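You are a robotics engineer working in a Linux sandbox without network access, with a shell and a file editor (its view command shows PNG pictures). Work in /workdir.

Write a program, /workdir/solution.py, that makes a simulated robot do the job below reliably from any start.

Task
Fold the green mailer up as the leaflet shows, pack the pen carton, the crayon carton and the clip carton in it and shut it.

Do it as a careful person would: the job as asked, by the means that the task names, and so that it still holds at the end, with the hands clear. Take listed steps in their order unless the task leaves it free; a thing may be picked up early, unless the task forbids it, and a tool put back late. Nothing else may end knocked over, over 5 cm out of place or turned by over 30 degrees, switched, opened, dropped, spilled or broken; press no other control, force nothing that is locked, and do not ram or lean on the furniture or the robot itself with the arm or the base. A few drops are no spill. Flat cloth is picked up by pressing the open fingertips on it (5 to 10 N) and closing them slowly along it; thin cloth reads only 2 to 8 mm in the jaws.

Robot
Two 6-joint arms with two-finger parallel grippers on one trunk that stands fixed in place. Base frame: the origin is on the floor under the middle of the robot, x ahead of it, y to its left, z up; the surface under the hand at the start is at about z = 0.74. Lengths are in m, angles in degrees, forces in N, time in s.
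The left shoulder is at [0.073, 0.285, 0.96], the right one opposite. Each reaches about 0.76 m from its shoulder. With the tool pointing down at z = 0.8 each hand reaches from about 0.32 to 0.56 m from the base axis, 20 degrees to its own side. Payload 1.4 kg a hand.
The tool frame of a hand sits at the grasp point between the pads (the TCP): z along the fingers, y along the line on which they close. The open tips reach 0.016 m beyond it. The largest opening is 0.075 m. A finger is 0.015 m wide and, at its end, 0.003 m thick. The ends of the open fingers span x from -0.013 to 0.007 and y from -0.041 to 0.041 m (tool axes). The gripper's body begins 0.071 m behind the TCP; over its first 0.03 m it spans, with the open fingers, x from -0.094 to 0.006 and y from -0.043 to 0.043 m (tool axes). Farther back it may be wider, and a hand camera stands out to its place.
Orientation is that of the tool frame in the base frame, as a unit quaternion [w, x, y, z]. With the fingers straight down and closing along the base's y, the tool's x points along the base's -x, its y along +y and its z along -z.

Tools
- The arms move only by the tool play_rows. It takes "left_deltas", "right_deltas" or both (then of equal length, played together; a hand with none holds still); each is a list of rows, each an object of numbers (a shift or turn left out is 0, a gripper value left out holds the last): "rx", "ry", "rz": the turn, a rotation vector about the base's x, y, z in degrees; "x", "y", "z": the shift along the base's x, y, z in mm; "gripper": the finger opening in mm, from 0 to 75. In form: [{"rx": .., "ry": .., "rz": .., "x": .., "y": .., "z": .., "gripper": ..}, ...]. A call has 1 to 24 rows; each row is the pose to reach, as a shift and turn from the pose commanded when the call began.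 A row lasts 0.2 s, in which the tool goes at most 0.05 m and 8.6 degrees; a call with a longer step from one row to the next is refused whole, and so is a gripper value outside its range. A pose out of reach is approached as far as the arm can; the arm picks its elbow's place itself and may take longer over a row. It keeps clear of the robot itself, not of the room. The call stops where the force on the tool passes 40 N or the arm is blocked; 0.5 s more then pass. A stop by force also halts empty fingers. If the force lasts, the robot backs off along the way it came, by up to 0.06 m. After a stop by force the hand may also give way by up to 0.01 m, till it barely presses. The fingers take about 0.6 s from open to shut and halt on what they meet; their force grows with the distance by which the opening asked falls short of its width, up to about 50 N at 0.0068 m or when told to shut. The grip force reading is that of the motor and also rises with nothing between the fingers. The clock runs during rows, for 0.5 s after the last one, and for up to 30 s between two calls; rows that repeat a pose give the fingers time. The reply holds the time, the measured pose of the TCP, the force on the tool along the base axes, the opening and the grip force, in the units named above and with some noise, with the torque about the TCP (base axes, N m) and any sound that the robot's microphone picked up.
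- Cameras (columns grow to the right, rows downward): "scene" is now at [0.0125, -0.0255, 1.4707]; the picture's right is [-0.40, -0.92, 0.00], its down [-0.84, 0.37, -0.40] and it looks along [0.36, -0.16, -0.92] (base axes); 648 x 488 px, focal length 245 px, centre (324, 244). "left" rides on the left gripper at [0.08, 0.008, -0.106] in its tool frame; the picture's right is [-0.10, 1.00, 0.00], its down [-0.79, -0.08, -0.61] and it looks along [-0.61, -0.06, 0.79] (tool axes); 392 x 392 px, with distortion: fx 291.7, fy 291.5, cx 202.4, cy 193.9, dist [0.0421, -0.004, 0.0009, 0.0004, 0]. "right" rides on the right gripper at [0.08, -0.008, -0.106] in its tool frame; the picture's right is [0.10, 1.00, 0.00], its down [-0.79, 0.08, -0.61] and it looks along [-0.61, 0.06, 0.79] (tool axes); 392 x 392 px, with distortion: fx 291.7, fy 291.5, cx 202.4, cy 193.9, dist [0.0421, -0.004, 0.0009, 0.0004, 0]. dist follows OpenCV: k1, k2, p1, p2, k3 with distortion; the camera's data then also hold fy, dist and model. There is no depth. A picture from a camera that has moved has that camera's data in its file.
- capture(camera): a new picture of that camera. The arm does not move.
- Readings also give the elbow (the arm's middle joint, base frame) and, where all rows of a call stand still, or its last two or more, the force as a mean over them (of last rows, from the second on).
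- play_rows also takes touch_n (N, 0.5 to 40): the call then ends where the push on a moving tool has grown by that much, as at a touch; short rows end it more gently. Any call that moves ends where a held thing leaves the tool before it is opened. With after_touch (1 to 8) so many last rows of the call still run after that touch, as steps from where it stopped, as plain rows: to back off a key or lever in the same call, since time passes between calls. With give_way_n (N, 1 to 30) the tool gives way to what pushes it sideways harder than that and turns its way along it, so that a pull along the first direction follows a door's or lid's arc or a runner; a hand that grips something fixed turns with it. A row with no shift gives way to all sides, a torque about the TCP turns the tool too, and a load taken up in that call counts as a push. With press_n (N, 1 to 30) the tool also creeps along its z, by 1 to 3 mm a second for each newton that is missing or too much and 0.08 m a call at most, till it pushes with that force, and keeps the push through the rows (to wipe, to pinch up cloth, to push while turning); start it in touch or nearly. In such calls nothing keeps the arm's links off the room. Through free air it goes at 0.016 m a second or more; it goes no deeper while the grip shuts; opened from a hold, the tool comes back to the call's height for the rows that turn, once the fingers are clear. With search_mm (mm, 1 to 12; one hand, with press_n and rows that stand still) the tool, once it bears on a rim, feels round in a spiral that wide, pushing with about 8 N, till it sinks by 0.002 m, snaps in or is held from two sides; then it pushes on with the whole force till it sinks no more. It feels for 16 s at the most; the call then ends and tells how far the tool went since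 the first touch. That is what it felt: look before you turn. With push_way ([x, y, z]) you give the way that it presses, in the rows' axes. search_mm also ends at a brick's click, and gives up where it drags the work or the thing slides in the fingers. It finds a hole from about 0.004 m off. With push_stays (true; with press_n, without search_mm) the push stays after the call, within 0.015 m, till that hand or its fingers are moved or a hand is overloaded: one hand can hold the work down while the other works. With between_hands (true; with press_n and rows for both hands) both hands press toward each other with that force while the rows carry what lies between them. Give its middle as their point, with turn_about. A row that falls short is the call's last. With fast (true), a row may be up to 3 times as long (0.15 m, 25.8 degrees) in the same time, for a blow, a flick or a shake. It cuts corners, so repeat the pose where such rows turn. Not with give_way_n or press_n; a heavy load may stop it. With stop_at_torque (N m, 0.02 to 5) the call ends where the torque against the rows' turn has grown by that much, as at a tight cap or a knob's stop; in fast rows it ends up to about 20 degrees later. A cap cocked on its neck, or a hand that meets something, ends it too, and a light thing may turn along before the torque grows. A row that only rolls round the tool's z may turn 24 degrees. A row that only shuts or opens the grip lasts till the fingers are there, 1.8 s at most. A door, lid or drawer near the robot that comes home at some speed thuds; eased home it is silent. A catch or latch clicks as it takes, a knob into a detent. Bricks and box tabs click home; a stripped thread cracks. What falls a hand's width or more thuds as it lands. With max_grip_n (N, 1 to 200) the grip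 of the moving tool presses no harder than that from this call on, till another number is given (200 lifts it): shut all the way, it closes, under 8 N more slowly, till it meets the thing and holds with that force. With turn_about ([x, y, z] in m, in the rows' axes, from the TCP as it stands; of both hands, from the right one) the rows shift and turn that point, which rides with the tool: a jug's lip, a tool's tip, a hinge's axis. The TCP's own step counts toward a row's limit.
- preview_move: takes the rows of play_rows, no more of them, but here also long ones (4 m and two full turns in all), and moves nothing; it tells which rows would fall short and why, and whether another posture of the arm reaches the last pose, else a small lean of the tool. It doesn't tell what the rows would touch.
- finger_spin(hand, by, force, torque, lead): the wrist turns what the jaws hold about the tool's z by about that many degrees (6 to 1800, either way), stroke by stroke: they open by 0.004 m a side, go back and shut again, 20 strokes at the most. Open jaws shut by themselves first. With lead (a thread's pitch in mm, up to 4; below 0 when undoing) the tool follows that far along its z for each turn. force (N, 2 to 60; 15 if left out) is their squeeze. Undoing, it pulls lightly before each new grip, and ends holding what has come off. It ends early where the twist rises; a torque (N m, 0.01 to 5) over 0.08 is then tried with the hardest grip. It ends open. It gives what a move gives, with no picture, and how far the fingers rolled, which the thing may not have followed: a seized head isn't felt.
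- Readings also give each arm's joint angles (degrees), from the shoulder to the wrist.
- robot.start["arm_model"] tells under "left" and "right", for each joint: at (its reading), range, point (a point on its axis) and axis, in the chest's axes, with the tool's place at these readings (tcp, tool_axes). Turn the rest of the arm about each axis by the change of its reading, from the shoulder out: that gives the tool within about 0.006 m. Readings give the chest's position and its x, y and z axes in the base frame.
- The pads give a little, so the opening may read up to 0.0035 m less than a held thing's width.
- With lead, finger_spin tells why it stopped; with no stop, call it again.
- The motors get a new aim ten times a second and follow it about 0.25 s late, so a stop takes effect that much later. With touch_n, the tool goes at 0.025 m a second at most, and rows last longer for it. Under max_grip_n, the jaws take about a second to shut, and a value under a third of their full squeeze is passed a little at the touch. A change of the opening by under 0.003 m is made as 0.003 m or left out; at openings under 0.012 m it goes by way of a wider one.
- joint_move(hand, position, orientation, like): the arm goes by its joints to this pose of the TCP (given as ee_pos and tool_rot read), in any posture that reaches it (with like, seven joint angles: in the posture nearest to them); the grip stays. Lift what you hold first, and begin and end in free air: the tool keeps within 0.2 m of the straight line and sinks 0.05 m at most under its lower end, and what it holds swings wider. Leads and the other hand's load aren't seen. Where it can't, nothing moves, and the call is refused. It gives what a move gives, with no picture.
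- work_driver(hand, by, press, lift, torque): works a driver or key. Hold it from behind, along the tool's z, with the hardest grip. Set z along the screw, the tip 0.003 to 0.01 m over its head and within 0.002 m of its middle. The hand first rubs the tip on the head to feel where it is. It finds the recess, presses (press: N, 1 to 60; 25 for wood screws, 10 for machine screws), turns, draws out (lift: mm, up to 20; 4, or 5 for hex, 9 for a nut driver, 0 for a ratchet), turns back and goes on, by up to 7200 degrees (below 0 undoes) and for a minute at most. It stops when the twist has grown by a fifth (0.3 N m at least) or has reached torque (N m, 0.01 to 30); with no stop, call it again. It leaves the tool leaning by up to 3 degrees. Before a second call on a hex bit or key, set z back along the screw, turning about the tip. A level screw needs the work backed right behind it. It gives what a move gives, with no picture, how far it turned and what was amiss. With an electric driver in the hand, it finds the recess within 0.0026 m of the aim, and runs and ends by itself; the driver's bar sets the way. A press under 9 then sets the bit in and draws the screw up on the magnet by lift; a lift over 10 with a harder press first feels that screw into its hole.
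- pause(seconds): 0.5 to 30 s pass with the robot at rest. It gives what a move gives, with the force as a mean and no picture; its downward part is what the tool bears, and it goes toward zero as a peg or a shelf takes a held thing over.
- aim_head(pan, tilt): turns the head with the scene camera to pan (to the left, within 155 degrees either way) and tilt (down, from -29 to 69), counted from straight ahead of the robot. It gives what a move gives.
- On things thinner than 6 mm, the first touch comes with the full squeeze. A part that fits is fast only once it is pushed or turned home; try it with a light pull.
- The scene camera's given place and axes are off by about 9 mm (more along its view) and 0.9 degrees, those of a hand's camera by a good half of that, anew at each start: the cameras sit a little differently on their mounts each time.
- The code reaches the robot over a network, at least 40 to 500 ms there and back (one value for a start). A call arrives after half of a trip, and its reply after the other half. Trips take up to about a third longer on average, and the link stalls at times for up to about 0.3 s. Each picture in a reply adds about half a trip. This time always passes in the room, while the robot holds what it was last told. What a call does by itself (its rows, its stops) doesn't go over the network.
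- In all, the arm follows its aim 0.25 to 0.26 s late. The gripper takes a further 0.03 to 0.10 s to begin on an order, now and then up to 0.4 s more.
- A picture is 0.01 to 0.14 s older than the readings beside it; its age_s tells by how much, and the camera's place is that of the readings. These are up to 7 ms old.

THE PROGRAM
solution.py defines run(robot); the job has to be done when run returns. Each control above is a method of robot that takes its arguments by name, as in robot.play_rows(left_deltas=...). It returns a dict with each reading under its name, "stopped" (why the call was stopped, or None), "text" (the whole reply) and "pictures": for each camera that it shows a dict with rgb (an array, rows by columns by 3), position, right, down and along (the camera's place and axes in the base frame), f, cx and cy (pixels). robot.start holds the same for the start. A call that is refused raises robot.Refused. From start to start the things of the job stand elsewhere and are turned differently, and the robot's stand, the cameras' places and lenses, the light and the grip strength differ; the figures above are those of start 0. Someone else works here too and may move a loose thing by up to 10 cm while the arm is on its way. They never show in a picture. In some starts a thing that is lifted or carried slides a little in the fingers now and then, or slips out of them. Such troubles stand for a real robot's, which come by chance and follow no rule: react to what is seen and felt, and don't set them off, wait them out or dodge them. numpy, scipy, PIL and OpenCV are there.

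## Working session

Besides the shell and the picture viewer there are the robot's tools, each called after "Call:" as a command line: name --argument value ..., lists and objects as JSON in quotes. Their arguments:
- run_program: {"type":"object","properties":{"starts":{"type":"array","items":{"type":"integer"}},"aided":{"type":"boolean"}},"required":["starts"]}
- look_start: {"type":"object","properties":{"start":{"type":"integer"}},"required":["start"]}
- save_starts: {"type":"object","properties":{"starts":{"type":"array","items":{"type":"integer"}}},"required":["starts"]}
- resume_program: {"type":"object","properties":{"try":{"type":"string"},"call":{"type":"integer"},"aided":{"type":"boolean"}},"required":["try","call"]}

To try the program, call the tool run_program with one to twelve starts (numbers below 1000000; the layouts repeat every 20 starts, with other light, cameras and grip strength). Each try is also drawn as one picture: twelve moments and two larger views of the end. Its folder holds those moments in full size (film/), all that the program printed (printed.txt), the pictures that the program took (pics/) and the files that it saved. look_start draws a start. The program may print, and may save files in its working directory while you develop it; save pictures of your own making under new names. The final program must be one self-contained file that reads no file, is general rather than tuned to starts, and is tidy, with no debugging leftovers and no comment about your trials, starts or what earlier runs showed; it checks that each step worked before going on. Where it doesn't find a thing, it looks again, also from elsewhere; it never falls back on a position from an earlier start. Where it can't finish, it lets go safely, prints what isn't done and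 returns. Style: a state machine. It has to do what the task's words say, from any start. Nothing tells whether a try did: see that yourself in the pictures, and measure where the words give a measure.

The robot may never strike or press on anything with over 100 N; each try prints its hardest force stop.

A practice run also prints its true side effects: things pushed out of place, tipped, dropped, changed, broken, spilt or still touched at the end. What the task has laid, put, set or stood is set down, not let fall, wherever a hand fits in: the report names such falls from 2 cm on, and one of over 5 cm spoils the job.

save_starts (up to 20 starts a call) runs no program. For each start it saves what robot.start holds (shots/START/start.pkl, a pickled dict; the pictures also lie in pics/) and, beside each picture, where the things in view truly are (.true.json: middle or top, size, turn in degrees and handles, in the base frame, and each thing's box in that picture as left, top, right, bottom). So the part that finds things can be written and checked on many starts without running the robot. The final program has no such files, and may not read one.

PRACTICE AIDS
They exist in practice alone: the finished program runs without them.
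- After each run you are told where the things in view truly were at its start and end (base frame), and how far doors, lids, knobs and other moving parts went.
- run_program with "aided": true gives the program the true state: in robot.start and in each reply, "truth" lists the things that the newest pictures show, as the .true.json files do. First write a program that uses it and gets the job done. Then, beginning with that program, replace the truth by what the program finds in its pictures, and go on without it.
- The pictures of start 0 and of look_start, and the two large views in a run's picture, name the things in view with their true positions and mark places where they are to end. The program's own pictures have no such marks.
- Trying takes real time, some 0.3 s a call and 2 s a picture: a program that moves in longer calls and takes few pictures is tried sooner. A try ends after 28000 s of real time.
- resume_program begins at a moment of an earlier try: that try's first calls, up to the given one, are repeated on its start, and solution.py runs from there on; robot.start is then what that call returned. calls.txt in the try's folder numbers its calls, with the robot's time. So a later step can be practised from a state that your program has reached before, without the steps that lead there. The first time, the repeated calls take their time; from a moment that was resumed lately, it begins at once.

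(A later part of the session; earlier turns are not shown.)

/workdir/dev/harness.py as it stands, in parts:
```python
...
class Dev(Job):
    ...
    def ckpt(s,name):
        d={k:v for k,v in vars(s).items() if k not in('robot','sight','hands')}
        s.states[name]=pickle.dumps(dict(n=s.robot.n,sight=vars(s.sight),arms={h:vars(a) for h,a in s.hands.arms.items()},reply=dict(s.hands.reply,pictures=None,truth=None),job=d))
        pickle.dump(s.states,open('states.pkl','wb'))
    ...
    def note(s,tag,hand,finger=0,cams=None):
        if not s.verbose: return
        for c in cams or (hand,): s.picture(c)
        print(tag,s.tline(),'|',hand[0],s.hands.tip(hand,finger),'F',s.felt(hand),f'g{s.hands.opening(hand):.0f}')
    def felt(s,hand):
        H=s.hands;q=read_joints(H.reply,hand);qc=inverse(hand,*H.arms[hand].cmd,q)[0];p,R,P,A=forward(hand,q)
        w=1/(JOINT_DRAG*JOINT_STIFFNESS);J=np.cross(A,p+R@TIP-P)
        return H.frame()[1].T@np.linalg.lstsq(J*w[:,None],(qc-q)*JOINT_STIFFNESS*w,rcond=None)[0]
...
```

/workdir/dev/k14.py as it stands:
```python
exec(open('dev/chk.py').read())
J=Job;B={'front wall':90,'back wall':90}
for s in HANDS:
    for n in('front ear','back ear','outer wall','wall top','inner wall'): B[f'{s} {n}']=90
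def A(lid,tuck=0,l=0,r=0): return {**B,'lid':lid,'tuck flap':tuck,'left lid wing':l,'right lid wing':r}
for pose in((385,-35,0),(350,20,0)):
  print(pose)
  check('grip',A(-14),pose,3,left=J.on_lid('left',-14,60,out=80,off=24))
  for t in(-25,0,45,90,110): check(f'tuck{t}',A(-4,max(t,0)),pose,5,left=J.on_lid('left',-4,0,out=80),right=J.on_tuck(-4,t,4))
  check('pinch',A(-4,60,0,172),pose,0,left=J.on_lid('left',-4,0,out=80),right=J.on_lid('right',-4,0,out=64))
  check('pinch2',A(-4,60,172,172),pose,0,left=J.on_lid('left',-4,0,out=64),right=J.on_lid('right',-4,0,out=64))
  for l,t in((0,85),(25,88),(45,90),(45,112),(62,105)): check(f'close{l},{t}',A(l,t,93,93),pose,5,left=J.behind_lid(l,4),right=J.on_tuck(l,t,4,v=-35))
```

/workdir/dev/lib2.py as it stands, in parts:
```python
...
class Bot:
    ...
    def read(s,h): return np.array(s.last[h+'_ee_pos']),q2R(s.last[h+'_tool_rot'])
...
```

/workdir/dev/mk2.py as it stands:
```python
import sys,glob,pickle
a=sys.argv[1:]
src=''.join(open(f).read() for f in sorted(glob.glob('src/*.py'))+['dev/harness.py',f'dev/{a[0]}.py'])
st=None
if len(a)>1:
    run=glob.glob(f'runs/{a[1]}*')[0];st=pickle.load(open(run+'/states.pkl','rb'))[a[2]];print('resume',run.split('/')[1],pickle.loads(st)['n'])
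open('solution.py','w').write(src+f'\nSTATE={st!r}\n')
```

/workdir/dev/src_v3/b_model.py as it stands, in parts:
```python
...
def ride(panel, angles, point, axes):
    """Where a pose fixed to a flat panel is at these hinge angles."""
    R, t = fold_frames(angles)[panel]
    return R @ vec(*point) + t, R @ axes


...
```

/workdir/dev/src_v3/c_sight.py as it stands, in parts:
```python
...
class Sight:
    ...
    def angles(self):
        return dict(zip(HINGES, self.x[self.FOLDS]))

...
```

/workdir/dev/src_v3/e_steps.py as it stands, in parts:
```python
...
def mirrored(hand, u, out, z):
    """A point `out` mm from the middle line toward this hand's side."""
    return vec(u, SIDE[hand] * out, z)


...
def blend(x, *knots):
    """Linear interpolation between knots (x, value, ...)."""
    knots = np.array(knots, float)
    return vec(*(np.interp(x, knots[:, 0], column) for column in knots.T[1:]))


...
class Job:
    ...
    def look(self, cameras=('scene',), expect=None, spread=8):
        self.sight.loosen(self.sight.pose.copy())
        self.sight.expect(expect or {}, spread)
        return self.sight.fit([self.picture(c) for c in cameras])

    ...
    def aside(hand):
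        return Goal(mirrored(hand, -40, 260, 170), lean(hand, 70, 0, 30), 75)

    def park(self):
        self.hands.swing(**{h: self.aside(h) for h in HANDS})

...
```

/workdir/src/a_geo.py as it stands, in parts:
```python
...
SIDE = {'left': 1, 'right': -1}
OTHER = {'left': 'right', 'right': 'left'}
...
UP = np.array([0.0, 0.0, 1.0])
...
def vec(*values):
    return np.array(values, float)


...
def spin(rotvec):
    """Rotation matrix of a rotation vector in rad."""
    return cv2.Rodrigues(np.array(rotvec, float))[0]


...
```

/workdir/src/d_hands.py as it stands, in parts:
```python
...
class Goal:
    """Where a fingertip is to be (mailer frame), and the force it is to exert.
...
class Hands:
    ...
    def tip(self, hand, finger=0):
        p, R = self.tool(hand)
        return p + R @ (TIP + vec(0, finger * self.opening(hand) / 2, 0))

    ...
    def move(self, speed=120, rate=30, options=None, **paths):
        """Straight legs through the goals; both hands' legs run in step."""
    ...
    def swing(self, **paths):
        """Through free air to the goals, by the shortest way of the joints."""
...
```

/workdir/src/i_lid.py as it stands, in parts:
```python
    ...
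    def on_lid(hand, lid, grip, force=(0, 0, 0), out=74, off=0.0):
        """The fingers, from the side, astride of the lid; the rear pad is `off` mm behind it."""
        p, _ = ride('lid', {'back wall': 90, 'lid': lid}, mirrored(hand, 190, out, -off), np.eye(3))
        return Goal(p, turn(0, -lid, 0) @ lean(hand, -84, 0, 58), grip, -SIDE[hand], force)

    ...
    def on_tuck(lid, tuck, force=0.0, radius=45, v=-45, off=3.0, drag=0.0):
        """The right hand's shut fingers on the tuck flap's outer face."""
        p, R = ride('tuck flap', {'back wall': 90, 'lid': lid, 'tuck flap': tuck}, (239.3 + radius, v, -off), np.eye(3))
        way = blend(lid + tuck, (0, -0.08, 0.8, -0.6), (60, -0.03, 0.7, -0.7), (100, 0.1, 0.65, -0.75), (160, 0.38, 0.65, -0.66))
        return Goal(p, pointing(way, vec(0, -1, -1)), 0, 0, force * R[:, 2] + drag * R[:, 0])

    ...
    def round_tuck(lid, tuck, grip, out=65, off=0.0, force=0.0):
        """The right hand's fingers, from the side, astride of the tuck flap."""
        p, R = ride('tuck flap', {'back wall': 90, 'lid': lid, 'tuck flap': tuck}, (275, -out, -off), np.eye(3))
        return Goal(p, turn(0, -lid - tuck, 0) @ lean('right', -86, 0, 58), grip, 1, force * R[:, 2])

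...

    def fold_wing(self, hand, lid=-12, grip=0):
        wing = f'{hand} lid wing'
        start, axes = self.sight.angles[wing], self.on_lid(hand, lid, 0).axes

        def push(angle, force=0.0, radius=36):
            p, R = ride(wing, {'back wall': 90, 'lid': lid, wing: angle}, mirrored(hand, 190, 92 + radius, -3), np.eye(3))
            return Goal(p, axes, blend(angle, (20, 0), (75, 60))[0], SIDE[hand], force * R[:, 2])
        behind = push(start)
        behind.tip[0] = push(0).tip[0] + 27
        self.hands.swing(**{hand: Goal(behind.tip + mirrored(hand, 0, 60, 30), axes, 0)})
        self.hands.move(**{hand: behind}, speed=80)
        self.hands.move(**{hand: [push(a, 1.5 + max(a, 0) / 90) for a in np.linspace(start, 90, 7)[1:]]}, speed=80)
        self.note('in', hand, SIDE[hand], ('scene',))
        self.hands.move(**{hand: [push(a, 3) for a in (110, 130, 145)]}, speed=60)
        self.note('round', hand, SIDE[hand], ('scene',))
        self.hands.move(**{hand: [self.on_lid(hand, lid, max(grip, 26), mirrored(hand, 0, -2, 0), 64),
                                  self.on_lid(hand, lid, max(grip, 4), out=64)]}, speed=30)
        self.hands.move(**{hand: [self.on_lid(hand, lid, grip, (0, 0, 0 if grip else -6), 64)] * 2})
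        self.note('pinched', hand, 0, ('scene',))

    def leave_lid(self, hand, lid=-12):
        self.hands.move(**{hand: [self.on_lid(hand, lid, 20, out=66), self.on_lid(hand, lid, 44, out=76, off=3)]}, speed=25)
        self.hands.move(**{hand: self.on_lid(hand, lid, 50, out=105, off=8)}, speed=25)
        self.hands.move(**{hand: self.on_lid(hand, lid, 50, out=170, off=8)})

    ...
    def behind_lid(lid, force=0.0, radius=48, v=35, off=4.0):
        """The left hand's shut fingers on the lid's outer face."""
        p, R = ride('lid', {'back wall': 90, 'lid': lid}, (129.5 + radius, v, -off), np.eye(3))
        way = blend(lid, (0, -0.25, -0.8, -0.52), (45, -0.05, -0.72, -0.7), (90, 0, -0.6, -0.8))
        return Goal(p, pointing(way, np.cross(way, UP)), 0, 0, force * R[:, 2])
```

Call:
resume_program --try "085_start8" --call 326 --aided true

```text
start 8: the program ran to its end; ended at 538 s after 55 calls; force stops 0; side effects: none; picture: runs/088_start8/film.png
truly, at the start (base frame, m): green mailer middle [0.373, -0.047, 0.741], turned -86.0 degrees; pen carton middle [0.566, 0.187, 0.748], turned -64.0 degrees; green mailer inside top [0.377, -0.047, 0.743], turned -86.0 degrees; crayon carton middle [0.404, 0.281, 0.748], turned -97.0 degrees; clip carton middle [0.422, -0.38, 0.749], turned -116.0 degrees; green mailer right front ear middle [0.291, -0.179, 0.741], turned to -0.0 degrees (shut 90.0, open 0.0); green mailer front wall middle [0.28, -0.054, 0.741], turned to 0.0 degrees (shut 90.0, open 0.0); green mailer right outer wall middle [0.383, -0.187, 0.741], turned to -0.0 degrees (shut 90.0, open 0.0); green mailer right wall top middle [0.386, -0.226, 0.741], turned to 0.0 degrees (shut 90.0, open 0.0); green mailer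 right inner wall middle [0.389, -0.265, 0.741], turned to 0.0 degrees (shut 90.0, open 0.0); green mailer right back ear middle [0.473, -0.165, 0.741], turned to 0.0 degrees (shut 90.0, open 0.0); green mailer back wall middle [0.466, -0.04, 0.741], turned to -0.0 degrees (shut 90.0, open 0.0); green mailer left front ear middle [0.272, 0.071, 0.741], turned to -0.0 degrees (shut 90.0, open 0.0); green mailer left outer wall middle [0.363, 0.093, 0.741], turned to -0.0 degrees (shut 90.0, open 0.0); green mailer right lid wing middle [0.565, -0.152, 0.741], turned to 0.0 degrees (shut 90.0, open 0.0); green mailer left back ear middle [0.455, 0.085, 0.741], turned to 0.0 degrees (shut 90.0, open 0.0)
truly, at the end (base frame, m): green mailer middle [0.323, -0.028, 0.741], turned -94.0 degrees; pen carton middle [0.574, 0.1, 0.748], turned -52.0 degrees; green mailer inside top [0.327, -0.028, 0.743], turned -94.0 degrees; crayon carton middle [0.403, 0.281, 0.748], turned -96.0 degrees; clip carton middle [0.422, -0.38, 0.749], turned -116.0 degrees; green mailer right lid wing middle [0.369, -0.149, 0.87], turned to 22.9 degrees (shut 90.0, open 0.0); green mailer left lid wing middle [0.397, 0.086, 0.868], turned to 1.4 degrees (shut 90.0, open 0.0); green mailer left wall top middle [0.331, 0.072, 0.815], turned to 86.6 degrees (shut 90.0, open 0.0); green mailer right wall top middle [0.316, -0.128, 0.815], turned to 88.4 degrees (shut 90.0, open 0.0); green mailer left front ear middle [0.3, 0.074, 0.777], turned to 89.7 degrees (shut 90.0, open 0.0); green mailer left outer wall middle [0.331, 0.075, 0.778], turned to 89.6 degrees (shut 90.0, open 0.0); green mailer left inner wall middle [0.331, 0.068, 0.779], turned to 92.8 degrees (shut 90.0, open 0.0); green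 mailer right outer wall middle [0.315, -0.131, 0.778], turned to 89.6 degrees (shut 90.0, open 0.0); green mailer right inner wall middle [0.316, -0.124, 0.779], turned to 91.0 degrees (shut 90.0, open 0.0); green mailer tuck flap middle [0.377, -0.032, 0.948], turned to 48.2 degrees (shut 90.0, open 0.0); green mailer lid middle [0.388, -0.033, 0.869], turned to -11.0 degrees (shut 90.0, open 0.0)
truly, parts that move: green mailer right front ear turns from 90 (shut) to 0 (open) degrees: -0 at the start, -0 to 89.9 on the way, 89.9 at the end; green mailer front wall turns from 90 (shut) to 0 (open) degrees: 0 at the start, 0 to 89.4 on the way, 89.4 at the end; green mailer right outer wall turns from 90 (shut) to 0 (open) degrees: -0 at the start, -0 to 89.6 on the way, 89.6 at the end; green mailer right wall top turns from 90 (shut) to 0 (open) degrees: 0 at the start, 0 to 88.5 on the way, 88.4 at the end; green mailer right inner wall turns from 90 (shut) to 0 (open) degrees: 0 at the start, 0 to 91 on the way, 91 at the end; green mailer right back ear turns from 90 (shut) to 0 (open) degrees: 0 at the start, 0 to 89.9 on the way, 89.9 at the end; green mailer back wall turns from 90 (shut) to 0 (open) degrees: -0 at the start, -0 to 91 on the way, 90.8 at the end; green mailer left front ear turns from 90 (shut) to 0 (open) degrees: -0 at the start, -0 to 89.7 on the way, 89.7 at the end
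gripped bw=90 fw=89 lbe=90 lfe=90 liw=93 low=90 lwt=87 lid=-8 rlw=16 @376,-36,-5 | l [ 69.3  80.3 134.2] F [ 1.3 -1.6 -4.9] g2
  look bw=90 fw=89 lbe=90 lfe=90 liw=93 low=90 lwt=87 lid=-8 rlw=16 @376,-36,-5 | est [368.3 -23.8  -3.1] 0.87 rfe~86 rbe~86 row~90 rwt~88 riw~91
tuck 20 bw=90 lbe=90 lfe=90 liw=93 llw=-2 low=90 lwt=87 lid=-8 rlw=16 rwt=88 tf=15 @376,-37,-4 tilt1 | r [ 69.4 -65.3 215.1] F [ 1.3  2.1 -1. ] g2
tuck 40 bw=90 lbe=90 lfe=90 liw=93 llw=-2 low=90 lwt=87 lid=-7 rlw=16 rwt=88 tf=34 @376,-37,-4 tilt1 | r [ 58.1 -65.6 212.3] F [ 1.8  3.  -1.2] g2
tuck 60 bw=90 lbe=90 lfe=90 liw=93 low=90 lwt=87 lid=-7 rlw=16 rwt=88 tf=54 @376,-36,-4 tilt1 | r [ 47.7 -65.8 205.9] F [ 2.   3.3 -1. ] g2
tuck 80 bw=90 lbe=90 lfe=90 liw=93 low=90 lwt=87 lid=-7 rlw=16 rwt=88 tf=76 @376,-36,-4 tilt1 | r [ 42.  -66.2 195.8] F [ 2.3  3.9 -2. ] g2
tuck 100 bw=90 lbe=90 lfe=90 liw=93 low=90 lwt=87 lid=-7 rlw=16 rwt=88 tf=95 @376,-36,-4 tilt1 | r [ 40.1 -65.5 185.8] F [ 2.   2.9 -2.5] g2
  look bw=90 lbe=90 lfe=90 liw=93 low=90 lwt=87 lid=-8 rlw=16 rwt=88 tf=49 @377,-36,-4 | est [370.3 -23.   -1.8] 0.9 fw~81 rfe~85 rbe~83 row~90 riw~91
in lbe=90 liw=93 llw=2 low=90 lwt=87 lid=-8 rbe=90 rlw=46 row=90 rwt=88 tf=49 @371,-32,-8 tilt1 | r [  41.1 -101.6  137.5] F [-2.4  4.9  0.5] g60
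round lbe=90 liw=93 llw=2 low=90 lwt=87 lid=-9 rbe=90 riw=91 rlw=23 rwt=88 tf=49 @378,-24,-6 tilt1 | r [ 61.6 -81.8 135.9] F [ 0.6 10.1 -1.5] g60
pinched bw=91 lbe=90 llw=2 lwt=87 lid=-8 rbe=90 riw=91 rlw=23 row=90 rwt=88 tf=48 @374,-28,-7 | r [ 65.9 -68.5 109.7] F [ 0.  -0.1 -0.3] g0
  look bw=91 lwt=87 lid=-10 rbe=90 rfe=90 riw=91 rlw=23 row=90 rwt=88 tf=48 @377,-30,-7 | est [369.4 -17.2  -4.6] 0.94 fw~79 lfe~86 lbe~85 low~91 liw~93
in bw=91 lbe=90 lwt=87 lid=-11 rbe=90 riw=91 rlw=23 row=90 rwt=88 tf=48 @355,-34,4 | l [ 33.7  91.1 141.9] F [ 0.5 -0.9  0.3] g60
round bw=91 lwt=87 lid=-11 rbe=90 rfe=90 riw=91 rlw=23 row=90 rwt=88 tf=48 @355,-34,4 | l [ 52.7  63.5 141.9] F [-0.2 -0.7 -0.5] g60
pinched bw=91 lbe=90 lwt=87 lid=-11 rbe=90 riw=91 rlw=23 row=90 rwt=88 tf=48 @355,-34,4 | l [ 63.5  62.1 136.2] F [-0.4  0.7  0.1] g12
  look bw=91 lwt=87 lid=-11 rbe=90 rfe=90 riw=91 rlw=23 row=90 rwt=88 tf=48 @350,-33,7 | est [342.  -20.4   9.1] 0.87 fw~81 lfe~87 lbe~86 low~91 liw~93
  look lbe=90 lfe=90 liw=93 low=90 lwt=87 lid=-11 rbe=90 riw=91 rlw=23 row=90 rwt=88 tf=48 @323,-28,-4 | est [316.6 -17.8  -2.4] 0.78 fw~90 bw~91 rfe~90
```

View /workdir/runs/088_start8/film.png

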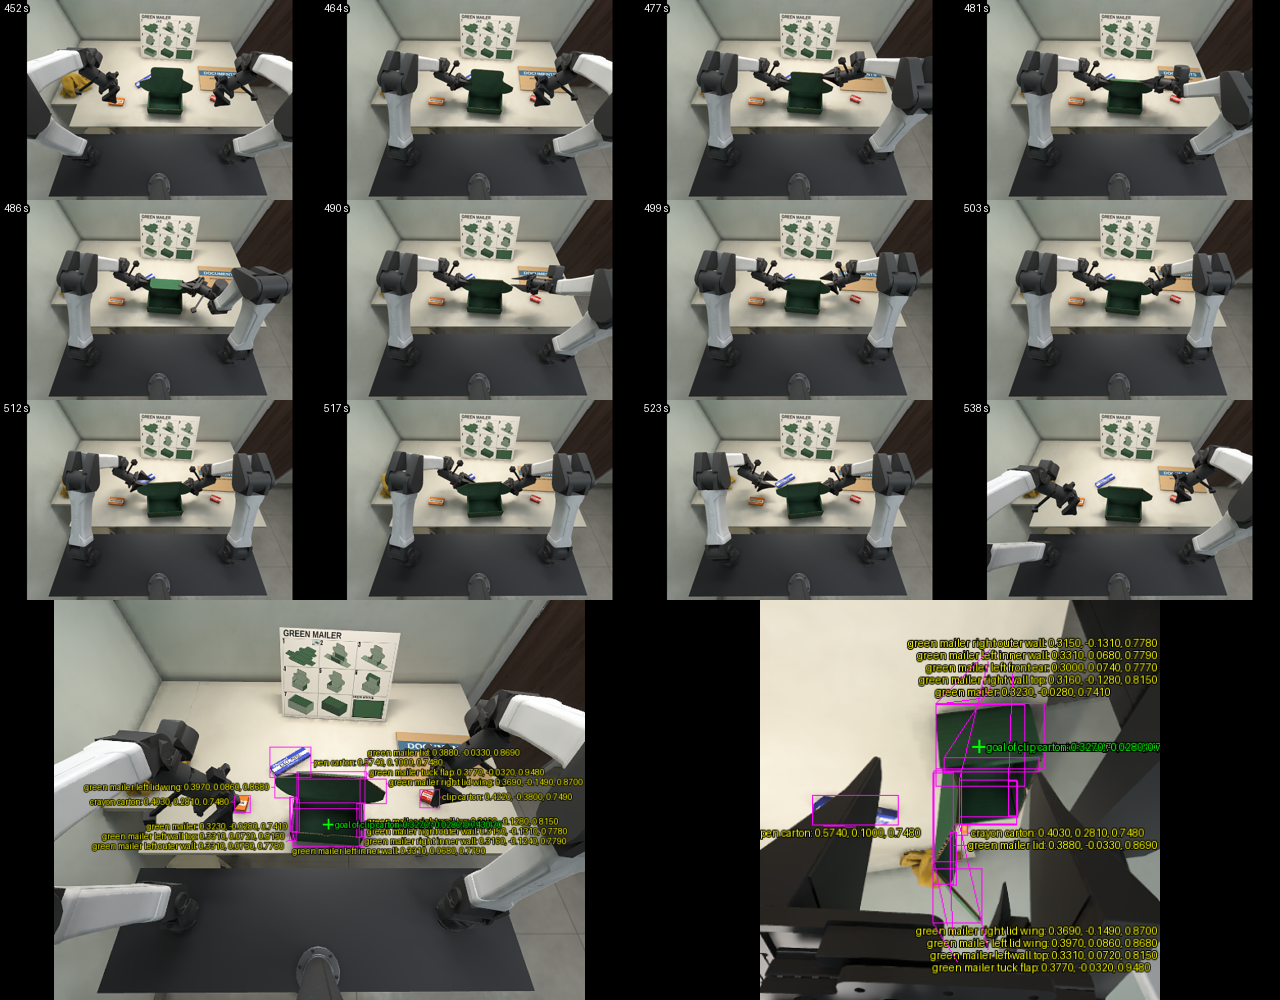

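```bash
cd /workdir && cat dev/show.py; ls runs/088_start8 runs/088_start8/pics; cat runs/085_start8/printed.txt | head -40
```

```text
import sys,glob,json
from PIL import Image,ImageDraw
# show.py [run] [first] [last] : contact sheet of a run's pictures, scene cropped about the mailer
runs=sorted(glob.glob('runs/*'),key=lambda s:int(s.split('/')[1].split('_')[0]))
a=sys.argv[1:]
run=runs[-1] if not a or a[0]=='-' else glob.glob(f'runs/{a[0]}_*')[0]
fs=[f for f in sorted(glob.glob(run+'/pics/*.png')) if '/000_' not in f]
if len(a)>1: fs=eval('fs['+a[1]+']') if ':' in a[1] else [fs[int(i)] for i in a[1].split(',')]
import numpy as np
S=int(a[2]) if len(a)>2 else 440
cols=min(len(fs),max(1,1800//S));ims=[]
for f in fs:
    im=Image.open(f).convert('RGB')
    if im.width==im.height: im=im.rotate(180)
    else:
        c=json.load(open(f.replace('.png','.json')));X=np.array([0.37,0,0.8])-c['position'];z=X@c['along']
        u=c['cx']+c['f']*(X@c['right'])/z;v=c['cy']+c['f']*(X@c['down'])/z;r=c['f']*0.36
        im=im.crop((int(u-r),int(v-r),int(u+r),int(v+r)))
    im=im.resize((S,S),Image.LANCZOS);ImageDraw.Draw(im).text((3,3),f.split('/')[-1],fill=(255,0,0));ims.append(im)
W=Image.new('RGB',(cols*S,((len(ims)+cols-1)//cols)*S))
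for j,im in enumerate(ims): W.paste(im,((j%cols)*S,(j//cols)*S))
W.save('v/a.png');print(run,len(fs))
runs/088_start8:
calls.txt
film
film.png
pics
printed.txt
shots.pkl
solution.py
states.pkl

runs/088_start8/pics:
379_right.json
379_right.png
385_scene.json
385_scene.png
386_scene.json
386_scene.png
392_scene.json
392_scene.png
394_scene.json
394_scene.png
396_scene.json
396_scene.png
398_scene.json
398_scene.png
400_scene.json
400_scene.png
402_scene.json
402_scene.png
406_scene.json
406_scene.png
408_scene.json
408_scene.png
411_scene.json
411_scene.png
413_scene.json
413_scene.png
417_scene.json
417_scene.png
419_scene.json
419_scene.png
422_scene.json
422_scene.png
426_scene.json
426_scene.png
432_scene.json
432_scene.png
433_left.json
433_left.png
434_right.json
434_right.png
  look lbe=90 lfe=90 liw=93 low=90 lwt=87 lid=-15 rbe=90 rfe=90 riw=91 rlw=16 row=90 rwt=88 @373,-37,-3 | est [365.4 -24.7  -0.7] 0.72 fw~89 bw~90
gripped bw=91 fw=89 lbe=90 lfe=90 liw=93 low=90 lwt=87 rlw=16 @375,-36,-5 | l [ 59.1  80.3 135.8] F [ 0.8 -1.3 -5.3] g2
  look bw=91 fw=89 lbe=90 lfe=90 liw=93 low=90 lwt=87 rlw=16 @375,-36,-5 | est [367.7 -24.   -3.1] 0.89 rfe~85 rbe~85 row~91 rwt~88 riw~91
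tuck 0 bw=91 lbe=90 lfe=90 liw=93 low=90 lwt=87 rlw=16 rwt=88 @375,-36,-5 | r [ 71.8 -45.4 226.8] F [ 0.   0.6 -1.1] g0
tuck 20 bw=91 lbe=90 lfe=90 liw=93 low=90 lwt=87 rlw=16 rwt=88 tf=8 @372,-34,-7 | r [ 45.8 -45.7 223.4] F [-1.5 -0.  -0.4] g0
tuck 45 bw=91 lbe=90 lfe=90 liw=93 llw=2 low=90 lwt=87 rlw=16 rwt=88 tf=12 @371,-33,-8 | r [ 37.2 -46.7 219.9] F [-2.8  1.  -3.7] g0
tuck 70 bw=91 lbe=90 lfe=90 liw=93 llw=2 low=90 lwt=87 lid=2 rlw=16 rwt=88 tf=16 @371,-33,-9 | r [ 33.9 -48.3 208.2] F [-2.4  1.7 -5.6] g0
tuck 90 bw=91 lbe=90 lfe=90 liw=93 llw=3 low=90 lwt=87 lid=3 rlw=16 rwt=88 tf=19 @371,-32,-9 | r [ 37.6 -51.3 196.2] F [-1.5  3.  -6.9] g0
tuck 108 bw=91 lbe=90 lfe=90 liw=93 llw=3 low=90 lwt=87 lid=3 rlw=16 rwt=88 tf=19 @371,-32,-10 | r [ 45.2 -53.7 185. ] F [-1.7  2.6 -5.7] g0
  look bw=91 lbe=90 lfe=90 liw=93 llw=2 low=90 lwt=87 rlw=16 rwt=88 tf=7 @373,-35,-7 | est [365.3 -22.8  -5.4] 0.92 fw~81 rfe~85 rbe~84 row~91 riw~91
in lbe=90 liw=93 llw=2 low=90 lwt=87 rbe=90 rlw=80 row=90 rwt=88 tf=7 @371,-34,-8 | r [ 27.4 -99.2 136. ] F [ 1.1  5.7 -0.9] g60
round lbe=90 liw=93 low=90 lwt=87 rbe=90 riw=91 rlw=152 rwt=88 tf=7 @376,-36,-5 | r [ 42.3 -67.1 137.8] F [ 2.6  4.2 -1.2] g60
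pinched lbe=90 liw=93 lwt=87 rbe=90 riw=91 rlw=172 row=90 rwt=88 tf=7 @375,-35,-6 | r [ 57.4 -64.7 132.7] F [ 1.9  0.9 -4.9] g6
  look bw=91 lwt=87 rbe=90 rfe=90 riw=91 rlw=172 row=90 rwt=88 tf=7 @378,-34,-7 | est [370.2 -21.6  -4.9] 0.93 fw~79 lfe~87 lbe~85 low~91 liw~93
in bw=91 lbe=90 llw=67 lwt=87 rbe=90 riw=91 rlw=172 row=90 rwt=88 tf=7 @373,-35,-5 | l [ 30.9 101.3 137.1] F [-0.9 -5.2 -0.6] g60
round bw=91 lbe=90 llw=149 lwt=87 lid=-2 rbe=90 riw=91 rlw=172 row=90 rwt=88 tf=7 @379,-36,-7 | l [ 41.3  67.4 136.7] F [ 1.8 -3.  -0.3] g60
pinched lbe=90 liw=93 llw=152 low=90 lwt=87 lid=-2 rbe=90 riw=91 rlw=172 rwt=88 tf=7 @380,-35,-8 | l [ 51.1  63.5 132.7] F [-1.3  1.   0.3] g18
  look bw=91 lbe=90 llw=86 lwt=87 lid=-2 rbe=90 riw=91 rlw=172 row=90 rwt=88 tf=7 @380,-35,-8 | est [373.1 -23.3  -6. ] 0.95 fw~78 lfe~85 low~90 liw~93 rfe~86
  look lbe=90 lfe=90 liw=93 llw=85 low=90 lwt=87 lid=-5 rfe=90 riw=91 rlw=104 row=90 rwt=88 tf=7 @384,-31,-8 | est [376.5 -18.1  -5.6] 0.76 fw~89 bw~91 rbe~89
```

```bash
cd /workdir && python3 - <<'EOF'
s=open('src/i_lid.py').read()
a=s.index("    def fold_wing(");b=s.index("    def leave_lid(")
s=s[:a]+'''    def fold_wing(self, hand, grasp, lid=-8, grip=13):
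        """Push a wing round and pinch it toward the lid, which the other hand has in this grasp."""
        wing, holder = f'{hand} lid wing', OTHER[hand]
        start, axes = self.sight.angles[wing], self.on_lid(hand, lid, 0).axes

        def push(angle, force=0.0):
            radius = blend(angle, (100, 50), (145, 40))[0]
            p, R = ride(wing, {'back wall': 90, 'lid': lid, wing: angle}, mirrored(hand, 194, 92 + radius, -3), np.eye(3))
            return Goal(p, axes, blend(angle, (20, 0), (75, 72), (110, 72), (145, 56))[0], SIDE[hand], force * R[:, 2])

        def pushing(angles, force):
            goals = [push(a, force) for a in angles]
            moments = [np.cross(g.tip - grasp.tip, g.force)[2] * (a < 100) for a, g in zip(angles, goals)]
            self.hands.move(**{hand: goals, holder: [
                Goal(grasp.tip, spin(-UP * m / 12000) @ grasp.axes, 0, grasp.finger, grasp.force - g.force)
                for g, m in zip(goals, moments)]}, speed=70)
        behind = push(start)
        behind.tip[0] = push(0).tip[0] + 27
        self.hands.swing(**{hand: Goal(behind.tip + mirrored(hand, 0, 60, 30), axes, 0)})
        self.hands.move(**{hand: behind}, speed=80)
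        self.hands.move(**{hand: push(start)}, speed=60)
        pushing(np.linspace(start, 90, 7)[1:], 2.5)
        self.note('in', hand, SIDE[hand], ('scene',))
        pushing((110, 130, 145), 2.5)
        self.note('round', hand, SIDE[hand], ('scene',))
        self.hands.move(**{hand: [self.on_lid(hand, lid, 28, mirrored(hand, 0, -1, 0), 60),
                                  self.on_lid(hand, lid, grip, out=60)], holder: [grasp] * 2}, speed=30)
        self.hands.move(**{hand: [self.on_lid(hand, lid, grip, (0, 0, 0 if grip else -6), 60)] * 2})
        self.note('pinched', hand, 0, ('scene',))

'''+s[b:]
s=s.replace("def leave_lid(self, hand, lid=-12)","def leave_lid(self, hand, lid=-8)")
open('src/i_lid.py','w').write(s)
EOF
cat > dev/w9.py <<'EOF'
def job(j):
    j.verbose=True;H=j.hands
    g=j.on_lid('left',-12,0,-6*UP,80)
    j.fold_wing('right',g);j.leave_lid('right');j.look();j.ckpt('rw')
    H.swing(right=j.round_tuck(-12,50,44,130,20));H.move(right=j.round_tuck(-12,50,44,off=20),speed=80)
    g=j.round_tuck(-12,50,0);g.force=-4*UP
    H.move(right=[j.round_tuck(-12,50,14,off=5),g],speed=30);j.note('regrip','right',1,('scene',))
    H.move(left=[j.on_lid('left',-12,0,out=80),j.on_lid('left',-12,36,out=80,off=15),j.on_lid('left',-12,36,out=185,off=15)],speed=80);j.look()
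    j.fold_wing('left',g);j.leave_lid('left');j.look();j.ckpt('wings')
EOF
python3 dev/mk2.py w9 088 tuck
```

```text
resume 088_start8 349
```

Call:
resume_program --try "088_start8" --call 349 --aided true

```text
start 8: the program ran to its end; ended at 539 s after 34 calls; force stops 0; side effects: pen mailer flap is still touched; picture: runs/089_start8/film.png
truly, at the start (base frame, m): green mailer middle [0.373, -0.047, 0.741], turned -86.0 degrees; pen carton middle [0.566, 0.187, 0.748], turned -64.0 degrees; green mailer inside top [0.377, -0.047, 0.743], turned -86.0 degrees; crayon carton middle [0.404, 0.281, 0.748], turned -97.0 degrees; clip carton middle [0.422, -0.38, 0.749], turned -116.0 degrees; green mailer right front ear middle [0.291, -0.179, 0.741], turned to -0.0 degrees (shut 90.0, open 0.0); green mailer front wall middle [0.28, -0.054, 0.741], turned to 0.0 degrees (shut 90.0, open 0.0); green mailer right outer wall middle [0.383, -0.187, 0.741], turned to -0.0 degrees (shut 90.0, open 0.0); green mailer right wall top middle [0.386, -0.226, 0.741], turned to 0.0 degrees (shut 90.0, open 0.0); green mailer right inner wall middle [0.389, -0.265, 0.741], turned to 0.0 degrees (shut 90.0, open 0.0); green mailer right back ear middle [0.473, -0.165, 0.741], turned to 0.0 degrees (shut 90.0, open 0.0); green mailer back wall middle [0.466, -0.04, 0.741], turned to -0.0 degrees (shut 90.0, open 0.0); green mailer left front ear middle [0.272, 0.071, 0.741], turned to -0.0 degrees (shut 90.0, open 0.0); green mailer left outer wall middle [0.363, 0.093, 0.741], turned to -0.0 degrees (shut 90.0, open 0.0); green mailer right lid wing middle [0.565, -0.152, 0.741], turned to 0.0 degrees (shut 90.0, open 0.0); green mailer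 left back ear middle [0.455, 0.085, 0.741], turned to 0.0 degrees (shut 90.0, open 0.0)
truly, at the end (base frame, m): green mailer middle [0.367, -0.036, 0.743], turned -93.0 degrees; pen carton middle [0.574, 0.1, 0.748], turned -52.0 degrees; green mailer inside top [0.371, -0.037, 0.745], turned -93.0 degrees; crayon carton middle [0.403, 0.281, 0.748], turned -96.0 degrees; clip carton middle [0.422, -0.38, 0.749], turned -116.0 degrees; green mailer tuck flap middle [0.431, -0.04, 0.947], turned to 53.0 degrees (shut 90.0, open 0.0); green mailer right lid wing middle [0.407, -0.131, 0.874], turned to 90.1 degrees (shut 90.0, open 0.0); green mailer left lid wing middle [0.417, 0.052, 0.874], turned to 92.6 degrees (shut 90.0, open 0.0); green mailer lid middle [0.438, -0.041, 0.868], turned to -12.7 degrees (shut 90.0, open 0.0); green mailer left wall top middle [0.375, 0.064, 0.816], turned to 86.6 degrees (shut 90.0, open 0.0); green mailer left back ear middle [0.405, 0.062, 0.777], turned to 89.7 degrees (shut 90.0, open 0.0); green mailer right wall top middle [0.363, -0.137, 0.817], turned to 88.4 degrees (shut 90.0, open 0.0); green mailer left outer wall middle [0.374, 0.067, 0.78], turned to 89.6 degrees (shut 90.0, open 0.0); green mailer left inner wall middle [0.374, 0.06, 0.781], turned to 92.8 degrees (shut 90.0, open 0.0); green mailer right back ear middle [0.393, -0.138, 0.778], turned to 89.9 degrees (shut 90.0, open 0.0); green mailer right inner wall middle [0.362, -0.133, 0.781], turned to 91.0 degrees (shut 90.0, open 0.0)
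truly, parts that move: green mailer right front ear turns from 90 (shut) to 0 (open) degrees: -0 at the start, -0 to 89.9 on the way, 89.9 at the end; green mailer front wall turns from 90 (shut) to 0 (open) degrees: 0 at the start, 0 to 89.4 on the way, 89.4 at the end; green mailer right outer wall turns from 90 (shut) to 0 (open) degrees: -0 at the start, -0 to 89.6 on the way, 89.6 at the end; green mailer right wall top turns from 90 (shut) to 0 (open) degrees: 0 at the start, 0 to 88.5 on the way, 88.4 at the end; green mailer right inner wall turns from 90 (shut) to 0 (open) degrees: 0 at the start, 0 to 91 on the way, 91 at the end; green mailer right back ear turns from 90 (shut) to 0 (open) degrees: 0 at the start, 0 to 89.9 on the way, 89.9 at the end; green mailer back wall turns from 90 (shut) to 0 (open) degrees: -0 at the start, -0 to 90.4 on the way, 90.3 at the end; green mailer left front ear turns from 90 (shut) to 0 (open) degrees: -0 at the start, -0 to 89.7 on the way, 89.7 at the end
in lbe=90 liw=93 lwt=87 lid=-8 rbe=90 riw=91 rlw=90 row=90 rwt=88 tf=49 @373,-33,-7 tilt2 | r [ 13.4 -94.4 143.7] F [-0.8  1.3  0.8] g72
round bw=90 lbe=90 liw=93 low=90 lwt=87 lid=-9 rbe=90 rlw=148 rwt=88 tf=49 @375,-34,-6 tilt1 | r [ 41.1 -62.4 143.6] F [ 2.5  2.9 -0.7] g56
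pinched lbe=90 liw=93 lwt=87 lid=-9 rbe=90 riw=91 rlw=164 row=90 rwt=88 tf=49 @375,-34,-6 tilt1 | r [ 56.6 -59.7 136.2] F [ 1.   0.8 -0.6] g14
  look lbe=90 liw=93 low=90 lwt=87 lid=-9 rbe=90 rlw=90 row=90 rwt=88 tf=49 @375,-34,-6 tilt1 | est [368.5 -21.4  -4.1] 0.91 fw~79 bw~91 lfe~86 rfe~84 riw~91
regrip bw=90 lbe=90 lfe=90 liw=93 low=90 lwt=87 lid=-10 rlw=90 rwt=88 tf=48 @378,-36,-6 | r [ 56.9 -65.5 205.2] F [ 0.3  0.7 -3.7] g2
  look lbe=90 lfe=90 liw=93 low=90 lwt=87 lid=-10 rbe=90 rlw=90 rwt=88 tf=49 @378,-36,-6 | est [371.3 -23.2  -3.5] 0.92 fw~79 bw~91 rfe~85 row~90 riw~91
in bw=90 lbe=90 lfe=90 liw=93 llw=92 low=90 lwt=87 lid=-15 rlw=90 rwt=88 tf=54 @364,-34,-4 | l [ 15.   96.3 144.4] F [ 0.2 -2.9  0.1] g71
round bw=90 lbe=90 lfe=90 liw=93 llw=155 low=90 lwt=87 lid=-15 rlw=90 rwt=88 tf=54 @364,-35,-4 tilt1 | l [ 40.8  63.5 142.7] F [ 2.4 -3.3 -1. ] g56
pinched bw=90 lbe=90 lfe=90 liw=93 llw=167 low=90 lwt=87 lid=-10 rlw=90 rwt=88 tf=52 @366,-36,-4 tilt4 | l [ 56.1  60.3 135.6] F [ 1.  -1.1 -0.7] g13
  look lbe=90 lfe=90 liw=93 llw=93 low=90 lwt=87 lid=-13 rbe=90 rlw=90 rwt=88 tf=53 @367,-36,-3 tilt2 | est [361.1 -24.4  -1.4] 0.88 fw~79 bw~90 rfe~84 row~90 riw~91
```

```bash
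cd /workdir && cat dev/k15.py | head -40; cat > dev/w10.py <<'EOF'
def job(j):
    j.verbose=True;H=j.hands
    H.move(right=[j.round_tuck(-12,50,0),j.round_tuck(-12,50,30,off=12),j.round_tuck(-12,50,30,135,12)],speed=80)
    j.park();j.look();j.ckpt('ready')
    lid=j.sight.angles['lid'];tuck=j.sight.angles['tuck flap']
    H.swing(left=j.behind_lid(lid,v=170,off=30),right=j.on_tuck(lid,tuck,v=-130,off=40))
    H.move(left=j.behind_lid(lid,off=20),right=j.on_tuck(lid,tuck,off=20),speed=80)
    H.move(left=j.behind_lid(lid,off=5),right=j.on_tuck(lid,tuck),speed=40)
    j.note('touch','right',0,('scene',))
    for lid,tuck,fl,fr in ((-5,70,0.5,2),(0,85,0.5,3),(12,87,1.5,3.5),(25,88,2,3.5),(36,90,2.5,3.5),(43,100,3,4),(45,112,4,4.5)):
        H.move(left=j.behind_lid(lid,fl),right=j.on_tuck(lid,tuck,fr),speed=60)
        j.note(f'{lid}/{tuck}','right',0,('scene',));print('      L',H.tip('left'),j.felt('left'))
    j.ckpt('tucked')
EOF
python3 dev/mk2.py w10 089 wings
```

```text
exec(open('dev/k14.py').read().split('for pose')[0])
for pose in((385,-35,0),(405,-25,0),(425,-25,0),(405,-25,5),(405,-25,-5)):
  H=fake(pose);out=[]
  for h,g in [('right',J.round_tuck(-12,t,0)) for t in(0,100)]+[('left',J.on_lid('left',-12,0)),('right',J.on_lid('right',-12,0)),('left',J.behind_lid(0))]:
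    q=H.posture(h,g);R=H.frame()[1].T@forward(h,q)[1];out.append(f'{np.degrees(q).round().astype(int)[2:]}e{np.degrees(np.linalg.norm(rotvec(R@g.axes.T))):.0f}')
  print(pose,*out)
resume 089_start8 383
```

Call:
resume_program --try "089_start8" --call 383 --aided true

```text
start 8: the program ran to its end; ended at 569 s after 22 calls; force stops 0; side effects: pen mailer lid is still touched; pen mailer flap is still touched; picture: runs/090_start8/film.png
truly, at the start (base frame, m): green mailer middle [0.373, -0.047, 0.741], turned -86.0 degrees; pen carton middle [0.566, 0.187, 0.748], turned -64.0 degrees; green mailer inside top [0.377, -0.047, 0.743], turned -86.0 degrees; crayon carton middle [0.404, 0.281, 0.748], turned -97.0 degrees; clip carton middle [0.422, -0.38, 0.749], turned -116.0 degrees; green mailer right front ear middle [0.291, -0.179, 0.741], turned to -0.0 degrees (shut 90.0, open 0.0); green mailer front wall middle [0.28, -0.054, 0.741], turned to 0.0 degrees (shut 90.0, open 0.0); green mailer right outer wall middle [0.383, -0.187, 0.741], turned to -0.0 degrees (shut 90.0, open 0.0); green mailer right wall top middle [0.386, -0.226, 0.741], turned to 0.0 degrees (shut 90.0, open 0.0); green mailer right inner wall middle [0.389, -0.265, 0.741], turned to 0.0 degrees (shut 90.0, open 0.0); green mailer right back ear middle [0.473, -0.165, 0.741], turned to 0.0 degrees (shut 90.0, open 0.0); green mailer back wall middle [0.466, -0.04, 0.741], turned to -0.0 degrees (shut 90.0, open 0.0); green mailer left front ear middle [0.272, 0.071, 0.741], turned to -0.0 degrees (shut 90.0, open 0.0); green mailer left outer wall middle [0.363, 0.093, 0.741], turned to -0.0 degrees (shut 90.0, open 0.0); green mailer right lid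 wing middle [0.565, -0.152, 0.741], turned to 0.0 degrees (shut 90.0, open 0.0); green mailer left back ear middle [0.455, 0.085, 0.741], turned to 0.0 degrees (shut 90.0, open 0.0)
truly, at the end (base frame, m): green mailer middle [0.265, 0.014, 0.741], turned -121.0 degrees; pen carton middle [0.574, 0.1, 0.748], turned -52.0 degrees; green mailer inside top [0.268, 0.011, 0.743], turned -121.0 degrees; crayon carton middle [0.403, 0.281, 0.748], turned -96.0 degrees; green mailer left lid wing middle [0.344, 0.072, 0.873], turned to 92.3 degrees (shut 90.0, open 0.0); green mailer lid middle [0.321, -0.02, 0.869], turned to -11.2 degrees (shut 90.0, open 0.0); green mailer right lid wing middle [0.251, -0.085, 0.873], turned to 89.8 degrees (shut 90.0, open 0.0); green mailer back wall middle [0.313, -0.015, 0.778], turned to 91.0 degrees (shut 90.0, open 0.0); green mailer tuck flap middle [0.311, -0.014, 0.948], turned to 48.9 degrees (shut 90.0, open 0.0); green mailer left wall top middle [0.316, 0.1, 0.815], turned to 86.6 degrees (shut 90.0, open 0.0); green mailer left inner wall middle [0.314, 0.096, 0.779], turned to 92.8 degrees (shut 90.0, open 0.0); green mailer left outer wall middle [0.318, 0.103, 0.778], turned to 89.6 degrees (shut 90.0, open 0.0); green mailer right wall top middle [0.214, -0.073, 0.815], turned to 88.3 degrees (shut 90.0, open 0.0); green mailer right inner wall middle [0.216, -0.069, 0.779], turned to 91.1 degrees (shut 90.0, open 0.0); green mailer right outer wall middle [0.212, -0.076, 0.778], turned to 89.6 degrees (shut 90.0, open 0.0); green mailer front wall middle [0.216, 0.042, 0.778], turned to 89.6 degrees (shut 90.0, open 0.0)
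truly, parts that move: green mailer right front ear turns from 90 (shut) to 0 (open) degrees: -0 at the start, -0 to 89.9 on the way, 89.9 at the end; green mailer front wall turns from 90 (shut) to 0 (open) degrees: 0 at the start, 0 to 89.6 on the way, 89.6 at the end; green mailer right outer wall turns from 90 (shut) to 0 (open) degrees: -0 at the start, -0 to 89.6 on the way, 89.6 at the end; green mailer right wall top turns from 90 (shut) to 0 (open) degrees: 0 at the start, 0 to 88.4 on the way, 88.3 at the end; green mailer right inner wall turns from 90 (shut) to 0 (open) degrees: 0 at the start, 0 to 91.1 on the way, 91.1 at the end; green mailer right back ear turns from 90 (shut) to 0 (open) degrees: 0 at the start, 0 to 0 on the way, 0 at the end; green mailer back wall turns from 90 (shut) to 0 (open) degrees: -0 at the start, -0 to 91.1 on the way, 91 at the end; green mailer left front ear turns from 90 (shut) to 0 (open) degrees: -0 at the start, -0 to -0 on the way, -0 at the end
  look lbe=90 liw=93 llw=93 low=90 lwt=87 rfe=90 riw=91 rlw=90 row=90 rwt=88 tf=49 @369,-37,-2 | est [361.9 -24.8  -0.5] 0.91 fw~79 bw~87 lid~-8 lfe~87 rbe~90
touch bw=90 fw=90 lbe=90 liw=93 llw=92 low=90 lwt=87 lid=-10 rlw=90 rwt=88 tf=50 @368,-37,-2 | r [ 47.9 -45.  221.3] F [-0.2  0.9 -2. ] g0
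-5/70 bw=91 fw=90 lbe=90 liw=93 llw=92 low=90 lwt=87 lid=-8 rlw=90 rwt=88 tf=55 @346,-35,-10 | r [ 23.3 -47.1 202.9] F [-0.3  0.6 -2.2] g0
      L [ 62.6  35.9 118.6] [-0.3 -0.5  0.4]
0/85 bw=91 lbe=90 liw=93 llw=92 low=90 lwt=87 lid=-9 riw=91 rlw=90 rwt=88 tf=49 @324,-27,-15 | r [ 12.8 -49.  187.8] F [-0.4  0.7 -2.8] g0
      L [ 58.1  35.6 119.7] [-0.4 -0.2  0.6]
12/87 bw=91 lbe=90 liw=93 llw=92 low=90 lwt=87 lid=-5 riw=91 rlw=90 rwt=88 tf=49 @324,-27,-15 | r [  4.7 -47.3 187. ] F [-0.5  2.2 -6.1] g0
      L [ 43.5  34.7 119.3] [-0.  -0.7 -0.9]
25/88 bw=91 fw=90 lbe=90 liw=93 llw=92 low=90 lwt=87 lid=-4 rlw=90 rwt=88 tf=49 @322,-23,-15 | r [  0.5 -39.5 187.2] F [-0.5  2.5 -8.2] g0
      L [ 28.5  36.3 114.4] [ 0.2 -0.9 -0.8]
36/90 bw=91 lbe=90 liw=93 llw=92 low=90 lwt=87 lid=-11 riw=91 rlw=90 row=90 rwt=88 tf=48 @266,0,-33 | r [-36.  -50.  144.4] F [ 1.1  2.  -4.3] g0
      L [ 18.9  37.9 107.6] [-0.  -1.  -0.9]
43/100 bw=91 lbe=90 liw=93 llw=92 low=90 lwt=87 lid=-7 riw=91 rlw=90 row=90 rwt=88 tf=49 @266,2,-33 | r [-33.  -49.6 128.6] F [ 2.7  3.1 -5.5] g0
      L [ 10.1  39.3 100.7] [-0.2 -0.3 -0.7]
45/112 bw=91 lbe=90 liw=93 llw=92 low=90 lwt=87 lid=-11 riw=91 rlw=90 row=90 rwt=88 tf=49 @265,14,-31 | r [-15.2 -43.3 133. ] F [ 4.9  4.5 -8.5] g0
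      L [ 4.3 40.4 96.2] [-0.1  0.1 -0. ]
```

```bash
cd /workdir
cat > dev/w10.py <<'EOF'
def job(j):
    j.verbose=True;H=j.hands
    def at(l,t,down=5,pull=0):
        g=j.round_tuck(l,t,0);g.force=vec(-pull,0,-down);return g
    H.swing(left=j.aside('left'))
    for l,t,p in((-8,66,0.5),(0,74,1),(14,72,1),(28,58,0.5),(40,46,0),(48,40,0)):
        H.move(right=at(l,t,5,p),speed=50);j.note(f'{l}/{t}','right',1,('scene',))
    H.move(right=[at(34,48,0),at(24,50,0),j.round_tuck(24,50,30,off=12),j.round_tuck(24,50,30,140,12)],speed=60)
    j.park();j.look(('scene','left','right'));j.ckpt('ready')
    lid=j.sight.angles['lid'];tuck=j.sight.angles['tuck flap']
    B=lambda l,f=0,v=10,off=4:j.behind_lid(l,f,38,v,off)
    T=lambda l,t,f=0,v=-5,off=3:j.on_tuck(l,t,f,52,v,off)
    H.swing(left=B(lid,v=170,off=30),right=T(lid,tuck,v=-130,off=40))
    H.move(left=B(lid,off=20),right=T(lid,tuck,off=20),speed=80)
    H.move(left=B(lid,off=5),right=T(lid,tuck),speed=40)
    j.note('touch','right',0,('scene',))
    for lid,tuck,fl,fr in ((lid+10,66,0,1.5),(40,80,1,2.8),(44,95,2.5,4),(46,106,4,4.6),(47,114,5,4.8)):
        H.move(left=B(lid,fl),right=T(lid,tuck,fr),speed=60)
        j.note(f'{lid:.0f}/{tuck}','right',0,('scene',));print('      goal',T(lid,tuck).tip,'L',H.tip('left'),B(lid).tip,j.felt('left'))
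    j.ckpt('tucked')
EOF
python3 dev/mk2.py w10 089 wings
```

```text
resume 089_start8 383
```

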